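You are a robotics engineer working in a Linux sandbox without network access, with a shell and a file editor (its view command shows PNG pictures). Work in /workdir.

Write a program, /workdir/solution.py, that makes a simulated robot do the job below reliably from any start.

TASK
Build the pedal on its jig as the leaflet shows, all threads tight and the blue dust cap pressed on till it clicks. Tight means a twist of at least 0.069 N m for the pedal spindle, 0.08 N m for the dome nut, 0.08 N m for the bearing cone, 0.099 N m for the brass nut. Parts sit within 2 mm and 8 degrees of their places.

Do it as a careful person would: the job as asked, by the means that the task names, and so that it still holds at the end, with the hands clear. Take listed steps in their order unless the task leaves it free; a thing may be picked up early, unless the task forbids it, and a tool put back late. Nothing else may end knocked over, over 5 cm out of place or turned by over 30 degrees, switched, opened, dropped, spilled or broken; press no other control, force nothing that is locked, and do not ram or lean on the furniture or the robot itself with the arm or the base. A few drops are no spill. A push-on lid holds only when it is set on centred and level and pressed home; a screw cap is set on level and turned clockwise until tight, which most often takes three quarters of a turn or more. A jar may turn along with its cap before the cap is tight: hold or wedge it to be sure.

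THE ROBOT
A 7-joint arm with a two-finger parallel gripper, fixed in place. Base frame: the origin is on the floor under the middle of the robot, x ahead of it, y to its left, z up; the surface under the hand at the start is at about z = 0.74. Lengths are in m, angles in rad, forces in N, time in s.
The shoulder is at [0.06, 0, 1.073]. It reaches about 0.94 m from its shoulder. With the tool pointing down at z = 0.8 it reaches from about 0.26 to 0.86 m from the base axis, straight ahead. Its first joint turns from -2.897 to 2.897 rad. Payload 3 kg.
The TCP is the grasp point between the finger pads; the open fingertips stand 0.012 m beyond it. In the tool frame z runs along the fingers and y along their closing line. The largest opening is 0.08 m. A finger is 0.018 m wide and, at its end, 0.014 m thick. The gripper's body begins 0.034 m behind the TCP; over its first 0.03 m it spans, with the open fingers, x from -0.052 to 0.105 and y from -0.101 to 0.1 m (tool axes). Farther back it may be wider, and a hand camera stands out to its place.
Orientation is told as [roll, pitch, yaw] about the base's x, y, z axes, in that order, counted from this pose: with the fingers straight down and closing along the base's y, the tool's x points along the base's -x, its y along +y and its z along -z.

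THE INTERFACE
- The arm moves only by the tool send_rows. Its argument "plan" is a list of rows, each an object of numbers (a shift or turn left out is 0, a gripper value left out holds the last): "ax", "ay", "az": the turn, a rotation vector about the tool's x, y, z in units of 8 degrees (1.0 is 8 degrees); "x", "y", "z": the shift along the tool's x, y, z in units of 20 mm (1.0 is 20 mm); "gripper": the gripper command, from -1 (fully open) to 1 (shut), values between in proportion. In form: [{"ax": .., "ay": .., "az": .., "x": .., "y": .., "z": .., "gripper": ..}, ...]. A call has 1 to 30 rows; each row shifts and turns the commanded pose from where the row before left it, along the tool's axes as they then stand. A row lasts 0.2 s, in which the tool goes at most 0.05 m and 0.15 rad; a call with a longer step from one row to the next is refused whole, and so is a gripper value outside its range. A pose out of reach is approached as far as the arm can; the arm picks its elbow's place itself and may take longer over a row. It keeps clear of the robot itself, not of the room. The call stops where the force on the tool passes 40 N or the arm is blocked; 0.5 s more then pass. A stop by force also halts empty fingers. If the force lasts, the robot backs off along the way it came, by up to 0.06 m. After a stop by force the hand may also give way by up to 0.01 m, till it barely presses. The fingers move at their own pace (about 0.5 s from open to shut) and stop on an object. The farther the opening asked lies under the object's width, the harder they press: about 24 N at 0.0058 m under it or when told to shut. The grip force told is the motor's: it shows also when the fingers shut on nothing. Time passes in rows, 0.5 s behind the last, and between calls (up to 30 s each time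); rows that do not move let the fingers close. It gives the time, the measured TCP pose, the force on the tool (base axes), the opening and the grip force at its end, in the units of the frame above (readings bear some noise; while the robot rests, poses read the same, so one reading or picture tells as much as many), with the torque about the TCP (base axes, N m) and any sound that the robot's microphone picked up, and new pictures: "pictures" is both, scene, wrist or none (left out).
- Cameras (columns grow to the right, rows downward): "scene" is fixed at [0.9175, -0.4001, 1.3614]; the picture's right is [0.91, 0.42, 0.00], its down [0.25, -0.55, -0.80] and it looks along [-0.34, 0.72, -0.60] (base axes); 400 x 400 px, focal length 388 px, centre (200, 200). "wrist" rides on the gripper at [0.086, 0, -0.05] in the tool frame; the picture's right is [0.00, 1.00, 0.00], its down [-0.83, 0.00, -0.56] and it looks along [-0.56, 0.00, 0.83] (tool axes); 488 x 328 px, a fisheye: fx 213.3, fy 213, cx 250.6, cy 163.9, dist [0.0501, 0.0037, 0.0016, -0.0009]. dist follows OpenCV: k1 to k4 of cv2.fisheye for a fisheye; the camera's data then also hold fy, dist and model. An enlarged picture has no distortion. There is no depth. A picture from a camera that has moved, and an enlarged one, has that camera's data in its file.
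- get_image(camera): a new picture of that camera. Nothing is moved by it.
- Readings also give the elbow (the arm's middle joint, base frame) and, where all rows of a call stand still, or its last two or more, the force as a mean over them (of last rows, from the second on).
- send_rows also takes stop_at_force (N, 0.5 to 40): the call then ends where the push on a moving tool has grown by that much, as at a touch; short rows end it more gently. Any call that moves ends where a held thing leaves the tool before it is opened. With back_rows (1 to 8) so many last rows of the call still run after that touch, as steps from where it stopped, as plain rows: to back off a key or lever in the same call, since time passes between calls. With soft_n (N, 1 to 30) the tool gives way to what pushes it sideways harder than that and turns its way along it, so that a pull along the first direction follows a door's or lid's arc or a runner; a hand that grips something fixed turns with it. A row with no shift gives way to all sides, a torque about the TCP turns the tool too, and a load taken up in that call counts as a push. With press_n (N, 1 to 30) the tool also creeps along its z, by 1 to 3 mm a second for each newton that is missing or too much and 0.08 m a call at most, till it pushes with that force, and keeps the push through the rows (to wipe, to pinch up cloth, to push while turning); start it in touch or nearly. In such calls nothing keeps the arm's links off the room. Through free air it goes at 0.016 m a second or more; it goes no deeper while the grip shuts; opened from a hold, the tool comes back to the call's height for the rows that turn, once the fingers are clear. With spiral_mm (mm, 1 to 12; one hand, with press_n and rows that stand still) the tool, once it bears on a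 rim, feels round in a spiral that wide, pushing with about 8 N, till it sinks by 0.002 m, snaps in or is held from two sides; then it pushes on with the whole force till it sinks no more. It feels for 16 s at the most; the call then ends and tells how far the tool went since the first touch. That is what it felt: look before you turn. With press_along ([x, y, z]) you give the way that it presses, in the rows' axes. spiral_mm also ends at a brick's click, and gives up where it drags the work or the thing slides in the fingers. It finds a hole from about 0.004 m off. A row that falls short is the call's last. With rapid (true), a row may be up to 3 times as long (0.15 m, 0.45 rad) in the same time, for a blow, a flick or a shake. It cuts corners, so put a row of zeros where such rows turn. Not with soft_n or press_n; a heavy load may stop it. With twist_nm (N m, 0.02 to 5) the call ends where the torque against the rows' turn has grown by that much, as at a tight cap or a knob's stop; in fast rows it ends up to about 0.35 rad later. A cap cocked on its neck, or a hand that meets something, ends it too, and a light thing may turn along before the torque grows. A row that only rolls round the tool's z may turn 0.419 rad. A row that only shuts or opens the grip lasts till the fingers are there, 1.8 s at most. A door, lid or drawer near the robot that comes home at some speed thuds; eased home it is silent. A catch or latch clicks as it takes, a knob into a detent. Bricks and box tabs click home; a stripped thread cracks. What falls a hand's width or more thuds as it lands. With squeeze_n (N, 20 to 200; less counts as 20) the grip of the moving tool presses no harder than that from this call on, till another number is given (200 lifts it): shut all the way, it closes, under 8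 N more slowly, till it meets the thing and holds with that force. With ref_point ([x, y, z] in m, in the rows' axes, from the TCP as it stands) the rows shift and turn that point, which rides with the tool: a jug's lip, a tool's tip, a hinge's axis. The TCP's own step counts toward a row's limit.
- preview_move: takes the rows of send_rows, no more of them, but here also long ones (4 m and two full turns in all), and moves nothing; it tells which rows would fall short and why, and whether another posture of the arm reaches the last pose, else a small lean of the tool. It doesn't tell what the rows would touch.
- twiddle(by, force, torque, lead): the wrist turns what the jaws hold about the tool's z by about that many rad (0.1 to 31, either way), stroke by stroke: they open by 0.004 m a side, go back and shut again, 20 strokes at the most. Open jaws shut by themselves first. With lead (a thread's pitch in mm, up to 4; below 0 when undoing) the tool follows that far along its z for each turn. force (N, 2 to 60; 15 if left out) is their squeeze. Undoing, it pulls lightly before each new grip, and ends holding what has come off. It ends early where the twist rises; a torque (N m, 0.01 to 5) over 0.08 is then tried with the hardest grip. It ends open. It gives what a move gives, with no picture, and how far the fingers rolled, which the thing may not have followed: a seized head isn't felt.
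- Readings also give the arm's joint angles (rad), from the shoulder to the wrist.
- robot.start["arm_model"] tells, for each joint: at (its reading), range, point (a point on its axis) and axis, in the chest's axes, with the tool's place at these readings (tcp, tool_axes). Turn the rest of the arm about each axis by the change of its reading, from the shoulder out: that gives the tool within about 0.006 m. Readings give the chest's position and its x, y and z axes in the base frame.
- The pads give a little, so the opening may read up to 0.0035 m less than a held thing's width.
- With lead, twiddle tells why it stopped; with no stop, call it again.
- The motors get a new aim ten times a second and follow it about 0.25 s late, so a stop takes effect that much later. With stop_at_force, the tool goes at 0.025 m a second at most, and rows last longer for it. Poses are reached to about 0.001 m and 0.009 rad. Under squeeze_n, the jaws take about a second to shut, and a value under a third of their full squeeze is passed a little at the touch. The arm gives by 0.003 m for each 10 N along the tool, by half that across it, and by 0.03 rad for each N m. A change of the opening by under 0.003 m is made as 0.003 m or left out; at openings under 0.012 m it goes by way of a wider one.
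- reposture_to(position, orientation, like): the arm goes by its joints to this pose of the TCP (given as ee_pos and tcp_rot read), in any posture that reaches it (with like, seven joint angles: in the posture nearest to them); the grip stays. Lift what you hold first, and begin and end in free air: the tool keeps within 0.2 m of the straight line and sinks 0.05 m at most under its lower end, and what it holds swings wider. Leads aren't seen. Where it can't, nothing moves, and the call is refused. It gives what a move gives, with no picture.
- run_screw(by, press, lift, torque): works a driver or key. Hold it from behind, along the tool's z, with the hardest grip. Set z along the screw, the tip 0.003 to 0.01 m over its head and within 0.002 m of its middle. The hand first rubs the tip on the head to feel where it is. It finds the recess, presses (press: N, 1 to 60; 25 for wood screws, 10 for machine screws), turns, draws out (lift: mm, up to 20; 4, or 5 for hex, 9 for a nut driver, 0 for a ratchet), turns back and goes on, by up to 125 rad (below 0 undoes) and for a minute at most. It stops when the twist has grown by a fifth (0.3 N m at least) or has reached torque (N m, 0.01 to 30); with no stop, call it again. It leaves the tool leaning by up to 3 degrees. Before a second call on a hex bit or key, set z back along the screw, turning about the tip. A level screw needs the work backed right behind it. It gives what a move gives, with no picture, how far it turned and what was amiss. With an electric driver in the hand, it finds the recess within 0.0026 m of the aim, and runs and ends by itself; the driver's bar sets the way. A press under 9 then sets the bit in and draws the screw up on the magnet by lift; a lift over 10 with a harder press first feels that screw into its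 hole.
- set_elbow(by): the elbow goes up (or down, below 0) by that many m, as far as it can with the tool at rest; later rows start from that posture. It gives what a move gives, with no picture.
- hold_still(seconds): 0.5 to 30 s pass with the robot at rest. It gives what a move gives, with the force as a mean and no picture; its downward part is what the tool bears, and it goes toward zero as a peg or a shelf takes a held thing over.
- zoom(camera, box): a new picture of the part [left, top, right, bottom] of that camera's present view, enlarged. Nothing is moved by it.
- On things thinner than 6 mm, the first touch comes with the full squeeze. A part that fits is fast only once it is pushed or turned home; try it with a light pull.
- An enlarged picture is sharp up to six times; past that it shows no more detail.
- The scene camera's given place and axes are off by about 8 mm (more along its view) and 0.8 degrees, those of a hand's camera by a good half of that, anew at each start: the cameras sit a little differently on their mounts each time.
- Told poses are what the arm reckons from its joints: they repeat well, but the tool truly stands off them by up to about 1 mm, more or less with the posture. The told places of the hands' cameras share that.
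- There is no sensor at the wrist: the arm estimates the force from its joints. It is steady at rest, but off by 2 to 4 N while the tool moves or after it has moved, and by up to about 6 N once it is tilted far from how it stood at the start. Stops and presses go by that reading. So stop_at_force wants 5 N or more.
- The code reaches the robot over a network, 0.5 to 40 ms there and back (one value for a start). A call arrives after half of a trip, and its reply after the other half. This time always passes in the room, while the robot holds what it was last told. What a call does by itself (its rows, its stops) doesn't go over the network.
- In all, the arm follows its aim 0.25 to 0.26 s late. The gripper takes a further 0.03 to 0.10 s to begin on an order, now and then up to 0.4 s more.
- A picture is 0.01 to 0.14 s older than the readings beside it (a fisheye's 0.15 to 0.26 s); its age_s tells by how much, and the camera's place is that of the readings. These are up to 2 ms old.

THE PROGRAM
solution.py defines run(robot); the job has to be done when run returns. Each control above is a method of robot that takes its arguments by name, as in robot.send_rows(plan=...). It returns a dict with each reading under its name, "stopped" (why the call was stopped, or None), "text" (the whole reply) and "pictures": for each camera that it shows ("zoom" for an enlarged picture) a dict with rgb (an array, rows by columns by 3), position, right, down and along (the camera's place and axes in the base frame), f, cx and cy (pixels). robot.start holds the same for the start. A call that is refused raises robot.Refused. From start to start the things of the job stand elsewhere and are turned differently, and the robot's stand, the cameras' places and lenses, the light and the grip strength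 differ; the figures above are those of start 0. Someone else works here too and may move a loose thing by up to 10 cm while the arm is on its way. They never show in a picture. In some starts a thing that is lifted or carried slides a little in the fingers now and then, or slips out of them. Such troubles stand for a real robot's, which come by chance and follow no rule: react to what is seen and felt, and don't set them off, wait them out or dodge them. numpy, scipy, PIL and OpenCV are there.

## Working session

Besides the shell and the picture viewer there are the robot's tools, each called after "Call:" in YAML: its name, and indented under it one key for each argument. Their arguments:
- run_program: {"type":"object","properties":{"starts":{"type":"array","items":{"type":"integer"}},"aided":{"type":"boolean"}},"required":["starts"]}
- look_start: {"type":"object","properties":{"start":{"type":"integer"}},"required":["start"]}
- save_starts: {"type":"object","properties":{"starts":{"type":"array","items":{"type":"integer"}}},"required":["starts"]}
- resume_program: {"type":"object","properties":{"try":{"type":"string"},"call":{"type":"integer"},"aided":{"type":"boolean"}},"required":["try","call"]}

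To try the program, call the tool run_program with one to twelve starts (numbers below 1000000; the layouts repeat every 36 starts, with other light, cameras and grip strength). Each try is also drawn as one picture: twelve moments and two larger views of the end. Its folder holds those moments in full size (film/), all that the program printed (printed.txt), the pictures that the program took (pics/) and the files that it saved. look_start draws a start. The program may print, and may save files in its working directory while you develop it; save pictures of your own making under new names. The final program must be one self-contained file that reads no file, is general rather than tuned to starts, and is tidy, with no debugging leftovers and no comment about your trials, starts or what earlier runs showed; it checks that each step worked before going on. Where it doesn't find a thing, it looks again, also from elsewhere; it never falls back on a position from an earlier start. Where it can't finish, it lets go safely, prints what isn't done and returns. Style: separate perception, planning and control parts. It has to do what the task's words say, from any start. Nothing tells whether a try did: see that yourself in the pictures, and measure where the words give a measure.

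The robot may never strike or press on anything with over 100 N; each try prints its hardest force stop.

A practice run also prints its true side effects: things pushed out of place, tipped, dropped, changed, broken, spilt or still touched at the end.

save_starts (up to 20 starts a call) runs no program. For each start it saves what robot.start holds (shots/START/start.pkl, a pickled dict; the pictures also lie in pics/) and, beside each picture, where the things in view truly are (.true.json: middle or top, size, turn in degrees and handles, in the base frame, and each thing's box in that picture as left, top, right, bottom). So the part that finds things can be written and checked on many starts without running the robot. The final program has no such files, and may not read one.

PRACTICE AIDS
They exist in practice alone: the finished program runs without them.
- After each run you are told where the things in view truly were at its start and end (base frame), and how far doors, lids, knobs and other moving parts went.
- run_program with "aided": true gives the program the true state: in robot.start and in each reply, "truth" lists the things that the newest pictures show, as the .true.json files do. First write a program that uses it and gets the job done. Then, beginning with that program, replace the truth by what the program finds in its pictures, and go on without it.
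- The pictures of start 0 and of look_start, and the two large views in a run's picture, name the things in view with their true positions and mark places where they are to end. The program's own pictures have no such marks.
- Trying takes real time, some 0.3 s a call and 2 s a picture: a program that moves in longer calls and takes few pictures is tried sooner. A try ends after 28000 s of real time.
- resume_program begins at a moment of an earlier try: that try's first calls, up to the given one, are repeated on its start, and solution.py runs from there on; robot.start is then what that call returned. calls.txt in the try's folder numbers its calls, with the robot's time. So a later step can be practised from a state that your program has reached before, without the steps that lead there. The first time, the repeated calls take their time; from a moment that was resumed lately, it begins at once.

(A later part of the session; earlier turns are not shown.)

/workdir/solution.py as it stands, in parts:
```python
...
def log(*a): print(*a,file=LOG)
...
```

View /workdir/m.png

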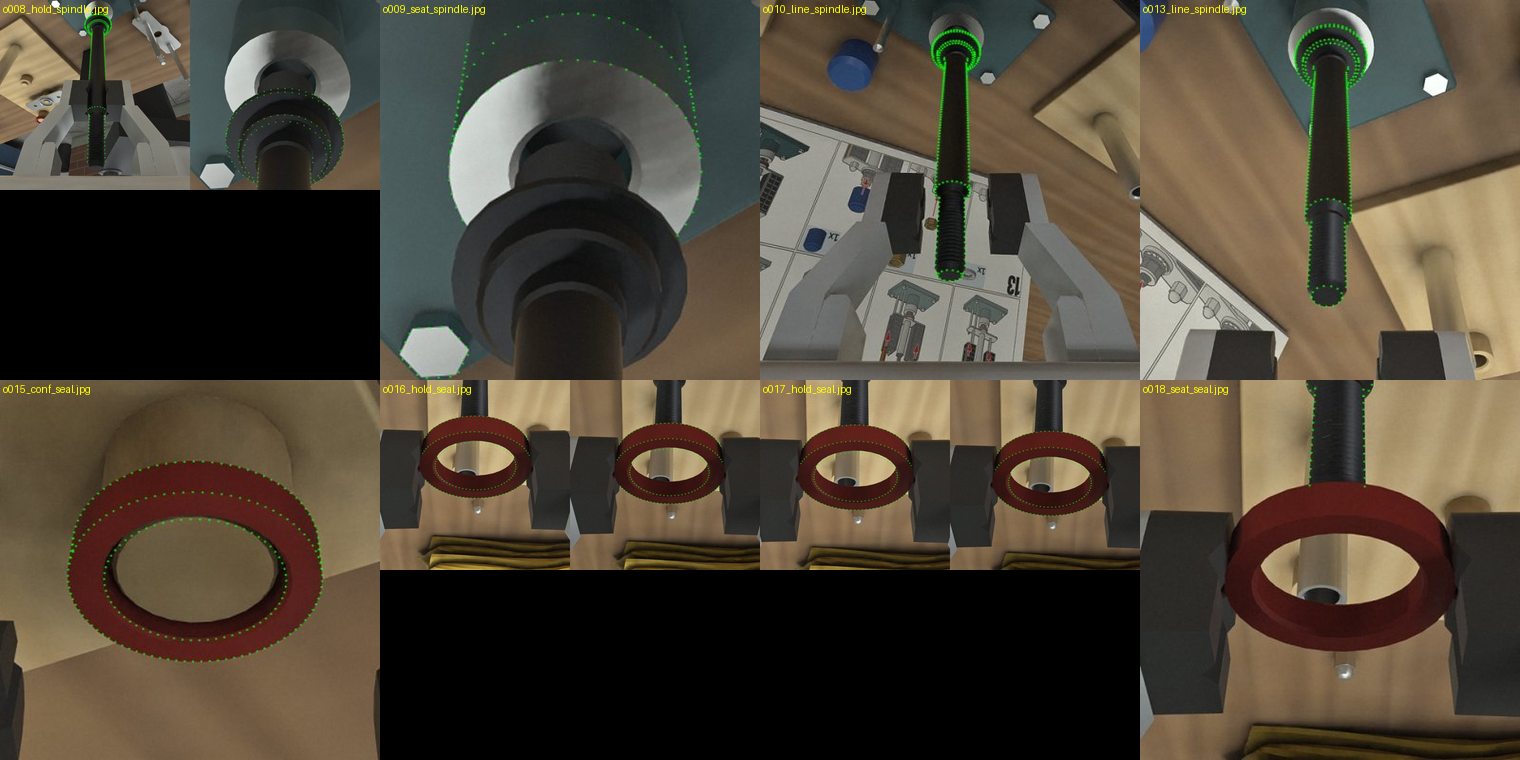

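Call:
run_program:
  starts: [53,2,12,14,18,19,0,1,3,5]

```text
start 53: the program ran to its end; ended at 520 s after 330 calls; force stops 0; side effects: none; picture: runs/025_start53/film.png
truly, at the start (base frame, m): red seal ring middle [0.272, 0.425, 0.766], turned -49.0 degrees; ball cage middle [0.312, 0.38, 0.764], turned -49.0 degrees; ball cage middle [0.352, 0.335, 0.764], turned -49.0 degrees; rod plate middle [0.535, 0.25, 0.783], turned 57.0 degrees; pedal barrel middle [0.471, 0.467, 0.785], turned -49.0 degrees; rubber block middle [0.468, 0.342, 0.775], turned -144.0 degrees; amber reflector middle [0.67, 0.257, 0.779], turned -45.0 degrees; rubber block middle [0.622, 0.046, 0.775], turned -105.0 degrees; amber reflector middle [0.711, 0.216, 0.779], turned -45.0 degrees; cup plate middle [0.351, 0.415, 0.767], turned -49.0 degrees; cone washer middle [0.668, 0.173, 0.763], turned -45.0 degrees; pedal spindle middle [0.414, 0.53, 0.816], turned -49.0 degrees; dome nut middle [0.817, 0.24, 0.756], turned -150.0 degrees; dome nut middle [0.689, 0.337, 0.746], turned -163.0 degrees; bearing cone middle [0.627, 0.214, 0.766], turned -45.0 degrees; brass nut middle [0.709, 0.132, 0.763], turned -45.0 degrees
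truly, at the end (base frame, m): red seal ring middle [0.295, 0.547, 0.742], turned 134.0 degrees; ball cage middle [0.312, 0.38, 0.764], turned -49.0 degrees; ball cage middle [0.352, 0.335, 0.764], turned -49.0 degrees; rod plate middle [0.535, 0.25, 0.783], turned 57.0 degrees; pedal barrel middle [0.471, 0.467, 0.785], turned -49.0 degrees; rubber block middle [0.468, 0.342, 0.775], turned -144.0 degrees; amber reflector middle [0.67, 0.257, 0.779], turned -45.0 degrees; rubber block middle [0.622, 0.046, 0.775], turned -105.0 degrees; amber reflector middle [0.711, 0.216, 0.779], turned -45.0 degrees; cup plate middle [0.351, 0.415, 0.767], turned -49.0 degrees; cone washer middle [0.668, 0.173, 0.763], turned -45.0 degrees; pedal spindle middle [0.576, 0.35, 0.839], turned 41.0 degrees; dome nut middle [0.817, 0.24, 0.756], turned -150.0 degrees; dome nut middle [0.335, 0.592, 0.746], turned 35.0 degrees; bearing cone middle [0.627, 0.214, 0.766], turned -45.0 degrees; brass nut middle [0.709, 0.132, 0.763], turned -45.0 degrees
Stopped: the jaws missed the seal.
Not done: seal, cage, rod plate, barrel, block, block, reflector, reflector, cup plate, dome nut, dome nut, cage, cone, washer, brass nut, cap.

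start 2: the program ran to its end; ended at 888 s after 623 calls; force stops 0; side effects: none; picture: runs/025_start2/film.png
truly, at the start (base frame, m): red seal ring middle [0.385, 0.413, 0.766], turned -41.0 degrees; ball cage middle [0.43, 0.373, 0.764], turned -41.0 degrees; ball cage middle [0.474, 0.333, 0.764], turned -41.0 degrees; rod plate middle [0.441, 0.602, 0.783], turned 26.0 degrees; pedal barrel middle [0.576, 0.478, 0.785], turned -41.0 degrees; rubber block middle [0.706, 0.407, 0.775], turned -168.0 degrees; amber reflector middle [0.747, 0.224, 0.779], turned -42.0 degrees; rubber block middle [0.568, 0.177, 0.775], turned -71.0 degrees; amber reflector middle [0.79, 0.185, 0.779], turned -42.0 degrees; cup plate middle [0.464, 0.412, 0.767], turned -41.0 degrees; cone washer middle [0.749, 0.14, 0.763], turned -42.0 degrees; pedal spindle middle [0.512, 0.535, 0.816], turned -41.0 degrees; bearing cone middle [0.707, 0.179, 0.766], turned -42.0 degrees; brass nut middle [0.792, 0.101, 0.763], turned -42.0 degrees; blue dust cap middle [0.774, 0.056, 0.764], turned -68.0 degrees; folded yellow t-shirt middle [0.265, 0.683, 0.771], turned -44.0 degrees
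truly, at the end (base frame, m): ball cage middle [0.474, 0.333, 0.764], turned -41.0 degrees; rod plate middle [0.647, 0.349, 0.843], turned -45.0 degrees; pedal barrel middle [0.647, 0.35, 0.842], turned 3.0 degrees; rubber block middle [0.624, 0.373, 0.842], turned 135.0 degrees; amber reflector middle [0.678, 0.318, 0.846], turned -46.0 degrees; rubber block middle [0.671, 0.325, 0.842], turned -46.0 degrees; amber reflector middle [0.79, 0.185, 0.779], turned -42.0 degrees; cup plate middle [0.464, 0.412, 0.767], turned -41.0 degrees; cone washer middle [0.749, 0.14, 0.763], turned -42.0 degrees; pedal spindle middle [0.647, 0.35, 0.839], turned 77.0 degrees; dome nut middle [0.548, 0.28, 0.746], turned -30.0 degrees; bearing cone middle [0.707, 0.179, 0.766], turned -42.0 degrees; brass nut middle [0.792, 0.101, 0.763], turned -42.0 degrees; blue dust cap middle [0.774, 0.056, 0.764], turned -68.0 degrees; rubber parts board middle [0.776, 0.17, 0.753], turned -42.0 degrees; steel parts board middle [0.491, 0.443, 0.754], turned -41.0 degrees
Stopped: the reflector has moved.
Not done: reflector, reflector, cup plate, dome nut, dome nut, cage, cone, washer, brass nut, cap.

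start 12: the program ran to its end; ended at 542 s after 350 calls; force stops 0; side effects: none; picture: runs/025_start12/film.png
truly, at the start (base frame, m): red seal ring middle [0.39, 0.271, 0.766], turned -40.0 degrees; ball cage middle [0.436, 0.232, 0.764], turned -40.0 degrees; ball cage middle [0.482, 0.193, 0.764], turned -40.0 degrees; rod plate middle [0.539, 0.505, 0.783], turned 131.0 degrees; pedal barrel middle [0.58, 0.341, 0.785], turned -40.0 degrees; rubber block middle [0.644, 0.115, 0.775], turned -133.0 degrees; amber reflector middle [0.74, 0.115, 0.779], turned -45.0 degrees; rubber block middle [0.725, 0.274, 0.775], turned -45.0 degrees; amber reflector middle [0.781, 0.074, 0.779], turned -45.0 degrees; cup plate middle [0.47, 0.272, 0.767], turned -40.0 degrees; pedal spindle middle [0.516, 0.396, 0.816], turned -40.0 degrees; bearing cone middle [0.698, 0.073, 0.766], turned -45.0 degrees; blue dust cap middle [0.757, 0.235, 0.754], turned -22.0 degrees; steel parts board middle [0.497, 0.304, 0.754], turned -40.0 degrees
truly, at the end (base frame, m): red seal ring middle [0.362, 0.377, 0.742], turned 154.0 degrees; ball cage middle [0.436, 0.232, 0.764], turned -40.0 degrees; ball cage middle [0.482, 0.193, 0.764], turned -40.0 degrees; rod plate middle [0.539, 0.505, 0.783], turned 131.0 degrees; pedal barrel middle [0.58, 0.341, 0.785], turned -40.0 degrees; rubber block middle [0.644, 0.115, 0.775], turned -133.0 degrees; amber reflector middle [0.742, 0.115, 0.779], turned -45.0 degrees; rubber block middle [0.548, 0.111, 0.775], turned -47.0 degrees; amber reflector middle [0.783, 0.074, 0.779], turned -45.0 degrees; cup plate middle [0.47, 0.272, 0.767], turned -40.0 degrees; pedal spindle middle [0.647, 0.209, 0.839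], turned 81.0 degrees; bearing cone middle [0.699, 0.073, 0.766], turned -45.0 degrees; blue dust cap middle [0.757, 0.235, 0.754], turned -22.0 degrees; steel parts board middle [0.497, 0.304, 0.754], turned -40.0 degrees; folded yellow t-shirt middle [0.265, 0.541, 0.771], turned -44.0 degrees; folded yellow t-shirt middle [0.269, 0.551, 0.75], turned -46.0 degrees
Stopped: the jaws missed the seal.
Not done: seal, cage, rod plate, barrel, block, block, reflector, reflector, cup plate, dome nut, dome nut, cage, cone, washer, brass nut, cap.

start 14: the program ran to its end; ended at 934 s after 737 calls; force stops 0; side effects: none; picture: runs/025_start14/film.png
truly, at the start (base frame, m): red seal ring middle [0.378, 0.442, 0.766], turned -75.0 degrees; ball cage middle [0.394, 0.384, 0.764], turned -75.0 degrees; ball cage middle [0.409, 0.325, 0.764], turned -75.0 degrees; rod plate middle [0.516, 0.544, 0.783], turned -139.0 degrees; pedal barrel middle [0.574, 0.39, 0.785], turned -75.0 degrees; rubber block middle [0.692, 0.375, 0.775], turned -21.0 degrees; amber reflector middle [0.729, 0.197, 0.779], turned -45.0 degrees; rubber block middle [0.726, -0.061, 0.775], turned -59.0 degrees; amber reflector middle [0.77, 0.156, 0.779], turned -45.0 degrees; cup plate middle [0.444, 0.397, 0.767], turned -75.0 degrees; cone washer middle [0.728, 0.113, 0.763], turned -45.0 degrees; pedal spindle middle [0.552, 0.472, 0.816], turned -75.0 degrees; bearing cone middle [0.687, 0.154, 0.766], turned -45.0 degrees; blue dust cap middle [0.605, 0.245, 0.754], turned -3.0 degrees; folded yellow t-shirt middle [0.265, 0.612, 0.771], turned -44.0 degrees; folded yellow t-shirt middle [0.269, 0.622, 0.75], turned -46.0 degrees
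truly, at the end (base frame, m): ball cage middle [0.409, 0.326, 0.764], turned -75.0 degrees; rod plate middle [0.647, 0.279, 0.843], turned 137.0 degrees; pedal barrel middle [0.647, 0.28, 0.842], turned -9.0 degrees; rubber block middle [0.622, 0.302, 0.842], turned 137.0 degrees; amber reflector middle [0.507, 0.25, 0.742], turned -62.0 degrees; rubber block middle [0.671, 0.256, 0.842], turned -44.0 degrees; amber reflector middle [0.77, 0.156, 0.779], turned -45.0 degrees; cup plate middle [0.444, 0.397, 0.767], turned -75.0 degrees; cone washer middle [0.728, 0.113, 0.763], turned -45.0 degrees; pedal spindle middle [0.647, 0.279, 0.839], turned 33.0 degrees; dome nut middle [0.918, 0.182, 0.746], turned -104.0 degrees; dome nut middle [0.591, 0.166, 0.746], turned -133.0 degrees; bearing cone middle [0.687, 0.154, 0.766], turned -45.0 degrees; brass nut middle [0.769, 0.072, 0.763], turned -45.0 degrees; blue dust cap middle [0.605, 0.245, 0.754], turned -3.0 degrees; steel parts board middle [0.484, 0.408, 0.754], turned -75.0 degrees
Stopped: there is no way to take the reflector.
Not done: reflector, reflector, cup plate, dome nut, dome nut, cage, cone, washer, brass nut, cap.

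start 18: the program ran to its end; ended at 512 s after 308 calls; force stops 0; side effects: none; picture: runs/025_start18/film.png
truly, at the start (base frame, m): red seal ring middle [0.5, 0.079, 0.766], turned -101.0 degrees; ball cage middle [0.488, 0.02, 0.764], turned -101.0 degrees; ball cage middle [0.477, -0.039, 0.764], turned -101.0 degrees; rod plate middle [0.727, -0.2, 0.783], turned -110.0 degrees; pedal barrel middle [0.654, -0.053, 0.785], turned -101.0 degrees; rubber block middle [0.502, -0.166, 0.775], turned 145.0 degrees; amber reflector middle [0.681, -0.332, 0.779], turned -94.0 degrees; rubber block middle [0.495, -0.475, 0.775], turned 102.0 degrees; amber reflector middle [0.677, -0.39, 0.779], turned -94.0 degrees; cup plate middle [0.54, 0.01, 0.767], turned -101.0 degrees; cone washer middle [0.617, -0.386, 0.763], turned -94.0 degrees; pedal spindle middle [0.67, 0.031, 0.816], turned -101.0 degrees; bearing cone middle [0.621, -0.328, 0.766], turned -94.0 degrees; brass nut middle [0.613, -0.444, 0.763], turned -94.0 degrees; blue dust cap middle [0.465, -0.352, 0.754], turned 31.0 degrees
truly, at the end (base frame, m): red seal ring middle [0.758, 0.007, 0.742], turned -53.0 degrees; ball cage middle [0.488, 0.02, 0.764], turned -101.0 degrees; ball cage middle [0.477, -0.039, 0.764], turned -101.0 degrees; rod plate middle [0.727, -0.2, 0.783], turned -110.0 degrees; pedal barrel middle [0.654, -0.053, 0.785], turned -101.0 degrees; rubber block middle [0.502, -0.166, 0.775], turned 145.0 degrees; amber reflector middle [0.681, -0.332, 0.779], turned -94.0 degrees; rubber block middle [0.495, -0.475, 0.775], turned 102.0 degrees; amber reflector middle [0.677, -0.39, 0.779], turned -94.0 degrees; cup plate middle [0.539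, 0.01, 0.767], turned -101.0 degrees; cone washer middle [0.617, -0.386, 0.763], turned -94.0 degrees; pedal spindle middle [0.655, -0.21, 0.838], turned -1.0 degrees; dome nut middle [0.51, -0.282, 0.746], turned -31.0 degrees; bearing cone middle [0.621, -0.328, 0.766], turned -94.0 degrees; brass nut middle [0.613, -0.444, 0.763], turned -94.0 degrees; blue dust cap middle [0.465, -0.352, 0.754], turned 31.0 degrees
Stopped: the jaws missed the seal.
Not done: seal, cage, rod plate, barrel, block, block, reflector, reflector, cup plate, dome nut, dome nut, cage, cone, washer, brass nut, cap.

start 19: the program ran to its end; ended at 780 s after 537 calls; force stops 0; side effects: none; picture: runs/025_start19/film.png
truly, at the start (base frame, m): red seal ring middle [0.311, 0.481, 0.766], turned -45.0 degrees; ball cage middle [0.354, 0.439, 0.764], turned -45.0 degrees; ball cage middle [0.396, 0.396, 0.764], turned -45.0 degrees; rod plate middle [0.507, 0.325, 0.785], turned -143.0 degrees; pedal barrel middle [0.507, 0.535, 0.785], turned -45.0 degrees; rubber block middle [0.574, 0.252, 0.775], turned -36.0 degrees; amber reflector middle [0.672, 0.242, 0.779], turned -45.0 degrees; rubber block middle [0.623, 0.485, 0.775], turned -142.0 degrees; amber reflector middle [0.713, 0.201, 0.779], turned -45.0 degrees; cup plate middle [0.391, 0.476, 0.767], turned -45.0 degrees; pedal spindle middle [0.447, 0.595, 0.816], turned -45.0 degrees; bearing cone middle [0.629, 0.199, 0.766], turned -45.0 degrees; blue dust cap middle [0.48, 0.207, 0.754], turned -84.0 degrees; folded yellow t-shirt middle [0.194, 0.683, 0.771], turned -44.0 degrees; folded yellow t-shirt middle [0.198, 0.692, 0.75], turned -46.0 degrees; steel parts board middle [0.42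, 0.505, 0.754], turned -45.0 degrees
truly, at the end (base frame, m): ball cage middle [0.396, 0.396, 0.764], turned -45.0 degrees; rod plate middle [0.576, 0.349, 0.843], turned -45.0 degrees; pedal barrel middle [0.576, 0.349, 0.842], turned 0.0 degrees; rubber block middle [0.6, 0.325, 0.842], turned -45.0 degrees; amber reflector middle [0.607, 0.318, 0.846], turned -45.0 degrees; rubber block middle [0.552, 0.373, 0.842], turned 135.0 degrees; amber reflector middle [0.713, 0.201, 0.779], turned -45.0 degrees; cup plate middle [0.391, 0.476, 0.767], turned -45.0 degrees; pedal spindle middle [0.576, 0.35, 0.838], turned 25.0 degrees; bearing cone middle [0.629, 0.199, 0.766], turned -45.0 degrees; blue dust cap middle [0.48, 0.207, 0.754], turned -84.0 degrees; rubber parts board middle [0.699, 0.187, 0.753], turned -45.0 degrees; pedal leaflet middle [0.806, 0.525, 0.873], turned -46.0 degrees; steel parts board middle [0.42, 0.505, 0.754], turned -45.0 degrees
Stopped: the jaws missed the reflector.
Not done: reflector, reflector, cup plate, dome nut, dome nut, cage, cone, washer, brass nut, cap.

start 0: the program ran to its end; ended at 812 s after 523 calls; force stops 0; side effects: none; picture: runs/025_start0/film.png
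truly, at the start (base frame, m): red seal ring middle [0.394, 0.386, 0.766], turned -51.0 degrees; ball cage middle [0.432, 0.339, 0.764], turned -51.0 degrees; ball cage middle [0.47, 0.292, 0.764], turned -51.0 degrees; rod plate middle [0.611, 0.206, 0.783], turned 101.0 degrees; pedal barrel middle [0.594, 0.418, 0.785], turned -51.0 degrees; rubber block middle [0.733, 0.054, 0.785], turned -12.0 degrees; amber reflector middle [0.759, 0.177, 0.779], turned -45.0 degrees; rubber block middle [0.68, 0.284, 0.785], turned 104.0 degrees; amber reflector middle [0.8, 0.136, 0.779], turned -45.0 degrees; cup plate middle [0.473, 0.372, 0.767], turned -51.0 degrees; cone washer middle [0.758, 0.093, 0.763], turned -45.0 degrees; pedal spindle middle [0.541, 0.484, 0.816], turned -51.0 degrees; dome nut middle [0.869, 0.043, 0.746], turned 23.0 degrees; bearing cone middle [0.717, 0.134, 0.766], turned -45.0 degrees; brass nut middle [0.799, 0.052, 0.763], turned -45.0 degrees; blue dust cap middle [0.737, 0.265, 0.754], turned 114.0 degrees
truly, at the end (base frame, m): ball cage middle [0.47, 0.292, 0.764], turned -51.0 degrees; rod plate middle [0.647, 0.28, 0.843], turned 135.0 degrees; pedal barrel middle [0.647, 0.28, 0.842], turned -9.0 degrees; rubber block middle [0.623, 0.303, 0.842], turned 134.0 degrees; amber reflector middle [0.678, 0.25, 0.846], turned -45.0 degrees; rubber block middle [0.67, 0.256, 0.842], turned -45.0 degrees; amber reflector middle [0.8, 0.136, 0.779], turned -45.0 degrees; cup plate middle [0.473, 0.372, 0.767], turned -51.0 degrees; cone washer middle [0.758, 0.093, 0.763], turned -45.0 degrees; pedal spindle middle [0.647, 0.279, 0.838], turned 49.0 degrees; dome nut middle [0.684, 0.366, 0.746], turned 118.0 degrees; dome nut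 middle [0.869, 0.043, 0.746], turned 23.0 degrees; bearing cone middle [0.717, 0.134, 0.766], turned -45.0 degrees; brass nut middle [0.799, 0.052, 0.763], turned -45.0 degrees; blue dust cap middle [0.737, 0.265, 0.754], turned 114.0 degrees; rubber parts board middle [0.786, 0.122, 0.753], turned -45.0 degrees
Stopped: the reflector has moved.
Not done: reflector, reflector, cup plate, dome nut, dome nut, cage, cone, washer, brass nut, cap.

start 1: the program ran to its end; ended at 637 s after 514 calls; force stops 0; side effects: none; picture: runs/025_start1/film.png
truly, at the start (base frame, m): red seal ring middle [0.406, 0.461, 0.766], turned -42.0 degrees; ball cage middle [0.45, 0.421, 0.764], turned -42.0 degrees; ball cage middle [0.495, 0.38, 0.764], turned -42.0 degrees; rod plate middle [0.366, 0.552, 0.783], turned -155.0 degrees; pedal barrel middle [0.598, 0.524, 0.785], turned -42.0 degrees; rubber block middle [0.52, 0.22, 0.775], turned -30.0 degrees; amber reflector middle [0.741, 0.274, 0.779], turned -45.0 degrees; rubber block middle [0.542, 0.31, 0.754], turned 45.0 degrees; amber reflector middle [0.782, 0.233, 0.779], turned -45.0 degrees; cup plate middle [0.485, 0.459, 0.767], turned -42.0 degrees; cone washer middle [0.739, 0.191, 0.763], turned -45.0 degrees; pedal spindle middle [0.535, 0.581, 0.816], turned -42.0 degrees; dome nut middle [0.808, 0.252, 0.756], turned -102.0 degrees; dome nut middle [0.534, 0.264, 0.746], turned -10.0 degrees; bearing cone middle [0.698, 0.232, 0.766], turned -45.0 degrees; brass nut middle [0.78, 0.149, 0.763], turned -45.0 degrees
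truly, at the end (base frame, m): ball cage middle [0.495, 0.38, 0.764], turned -42.0 degrees; rod plate middle [0.647, 0.35, 0.843], turned 136.0 degrees; pedal barrel middle [0.647, 0.35, 0.842], turned 10.0 degrees; rubber block middle [0.671, 0.327, 0.842], turned -48.0 degrees; amber reflector middle [0.576, 0.224, 0.742], turned -37.0 degrees; rubber block middle [0.623, 0.373, 0.842], turned 136.0 degrees; amber reflector middle [0.782, 0.233, 0.779], turned -45.0 degrees; cup plate middle [0.485, 0.459, 0.767], turned -42.0 degrees; cone washer middle [0.739, 0.191, 0.763], turned -45.0 degrees; pedal spindle middle [0.647, 0.35, 0.839], turned 49.0 degrees; dome nut middle [0.808, 0.252, 0.756], turned -102.0 degrees; dome nut middle [0.534, 0.264, 0.746], turned -10.0 degrees; bearing cone middle [0.698, 0.232, 0.766], turned -45.0 degrees; brass nut middle [0.78, 0.149, 0.763], turned -45.0 degrees; blue dust cap middle [0.662, 0.085, 0.754], turned -29.0 degrees; rubber parts board middle [0.768, 0.219, 0.753], turned -45.0 degrees
Stopped: there is no way to take the reflector.
Not done: reflector, reflector, cup plate, dome nut, dome nut, cage, cone, washer, brass nut, cap.

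start 3: the program ran to its end; ended at 501 s after 319 calls; force stops 0; side effects: none; picture: runs/025_start3/film.png
truly, at the start (base frame, m): red seal ring middle [0.378, 0.577, 0.766], turned -53.0 degrees; ball cage middle [0.415, 0.529, 0.764], turned -53.0 degrees; ball cage middle [0.451, 0.481, 0.764], turned -53.0 degrees; rod plate middle [0.344, 0.672, 0.783], turned 28.0 degrees; pedal barrel middle [0.579, 0.604, 0.785], turned -53.0 degrees; rubber block middle [0.636, 0.351, 0.785], turned -121.0 degrees; amber reflector middle [0.738, 0.422, 0.779], turned -45.0 degrees; rubber block middle [0.724, 0.169, 0.775], turned -150.0 degrees; amber reflector middle [0.779, 0.381, 0.779], turned -45.0 degrees; cup plate middle [0.456, 0.56, 0.767], turned -53.0 degrees; pedal spindle middle [0.527, 0.671, 0.816], turned -53.0 degrees; bearing cone middle [0.695, 0.379, 0.766], turned -45.0 degrees; blue dust cap middle [0.719, 0.559, 0.754], turned 53.0 degrees
truly, at the end (base frame, m): red seal ring middle [0.476, 0.404, 0.742], turned 24.0 degrees; ball cage middle [0.415, 0.529, 0.764], turned -53.0 degrees; ball cage middle [0.451, 0.481, 0.764], turned -53.0 degrees; rod plate middle [0.344, 0.672, 0.783], turned 28.0 degrees; pedal barrel middle [0.579, 0.604, 0.785], turned -53.0 degrees; rubber block middle [0.636, 0.351, 0.785], turned -121.0 degrees; amber reflector middle [0.738, 0.422, 0.779], turned -45.0 degrees; rubber block middle [0.724, 0.169, 0.775], turned -150.0 degrees; amber reflector middle [0.779, 0.381, 0.779], turned -45.0 degrees; cup plate middle [0.456, 0.56, 0.767], turned -53.0 degrees; cone washer middle [0.737, 0.338, 0.763], turned -45.0 degrees; pedal spindle middle [0.647, 0.491, 0.838],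 turned 77.0 degrees; dome nut middle [0.538, 0.337, 0.746], turned 136.0 degrees; dome nut middle [0.596, 0.31, 0.746], turned 164.0 degrees; bearing cone middle [0.695, 0.379, 0.766], turned -45.0 degrees; brass nut middle [0.778, 0.297, 0.763], turned -45.0 degrees
Stopped: the jaws missed the seal.
Not done: seal, cage, rod plate, barrel, block, block, reflector, reflector, cup plate, dome nut, dome nut, cage, cone, washer, brass nut, cap.

start 5: the program ran to its end; ended at 111 s after 98 calls; force stops 1, the hardest at 40 N; side effects: pedal rod plate is still touched; picture: runs/025_start5/film.png
truly, at the start (base frame, m): red seal ring middle [0.331, 0.496, 0.766], turned -48.0 degrees; ball cage middle [0.371, 0.451, 0.764], turned -48.0 degrees; ball cage middle [0.411, 0.407, 0.764], turned -48.0 degrees; rod plate middle [0.717, 0.524, 0.75], turned 116.0 degrees; pedal barrel middle [0.529, 0.539, 0.785], turned -48.0 degrees; rubber block middle [0.557, 0.358, 0.775], turned 3.0 degrees; amber reflector middle [0.737, 0.318, 0.779], turned -49.0 degrees; rubber block middle [0.626, 0.167, 0.753], turned 151.0 degrees; amber reflector middle [0.775, 0.274, 0.779], turned -49.0 degrees; cup plate middle [0.41, 0.486, 0.767], turned -48.0 degrees; cone washer middle [0.73, 0.234, 0.763], turned -49.0 degrees; pedal spindle middle [0.473, 0.602, 0.816], turned -48.0 degrees; bearing cone middle [0.692, 0.278, 0.766], turned -49.0 degrees; blue dust cap middle [0.614, 0.291, 0.755], turned -130.0 degrees
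truly, at the end (base frame, m): red seal ring middle [0.331, 0.496, 0.766], turned -48.0 degrees; ball cage middle [0.371, 0.451, 0.764], turned -48.0 degrees; ball cage middle [0.411, 0.407, 0.764], turned -48.0 degrees; rod plate middle [0.535, 0.279, 0.996], turned 1.0 degrees; pedal barrel middle [0.529, 0.539, 0.785], turned -48.0 degrees; rubber block middle [0.557, 0.358, 0.775], turned 3.0 degrees; amber reflector middle [0.737, 0.318, 0.779], turned -49.0 degrees; rubber block middle [0.626, 0.167, 0.753], turned 151.0 degrees; amber reflector middle [0.775, 0.274, 0.779], turned -49.0 degrees; cup plate middle [0.41, 0.486, 0.767], turned -48.0 degrees; cone washer middle [0.73, 0.234, 0.763], turned -49.0 degrees; pedal spindle middle [0.473, 0.602, 0.816], turned -48.0 degrees; dome nut middle [0.815, 0.146, 0.746], turned -164.0 degrees; dome nut middle [0.765, 0.47, 0.746], turned -164.0 degrees; bearing cone middle [0.692, 0.278, 0.766], turned -49.0 degrees; brass nut middle [0.768, 0.191, 0.763], turned -49.0 degrees
Stopped: it found no way there; nothing moved.
Stopped: it found no way there; nothing moved.
Not done: spindle, seal, cage, rod plate, barrel, block, block, reflector, reflector, cup plate, dome nut, dome nut, cage, cone, washer, brass nut, cap.
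```

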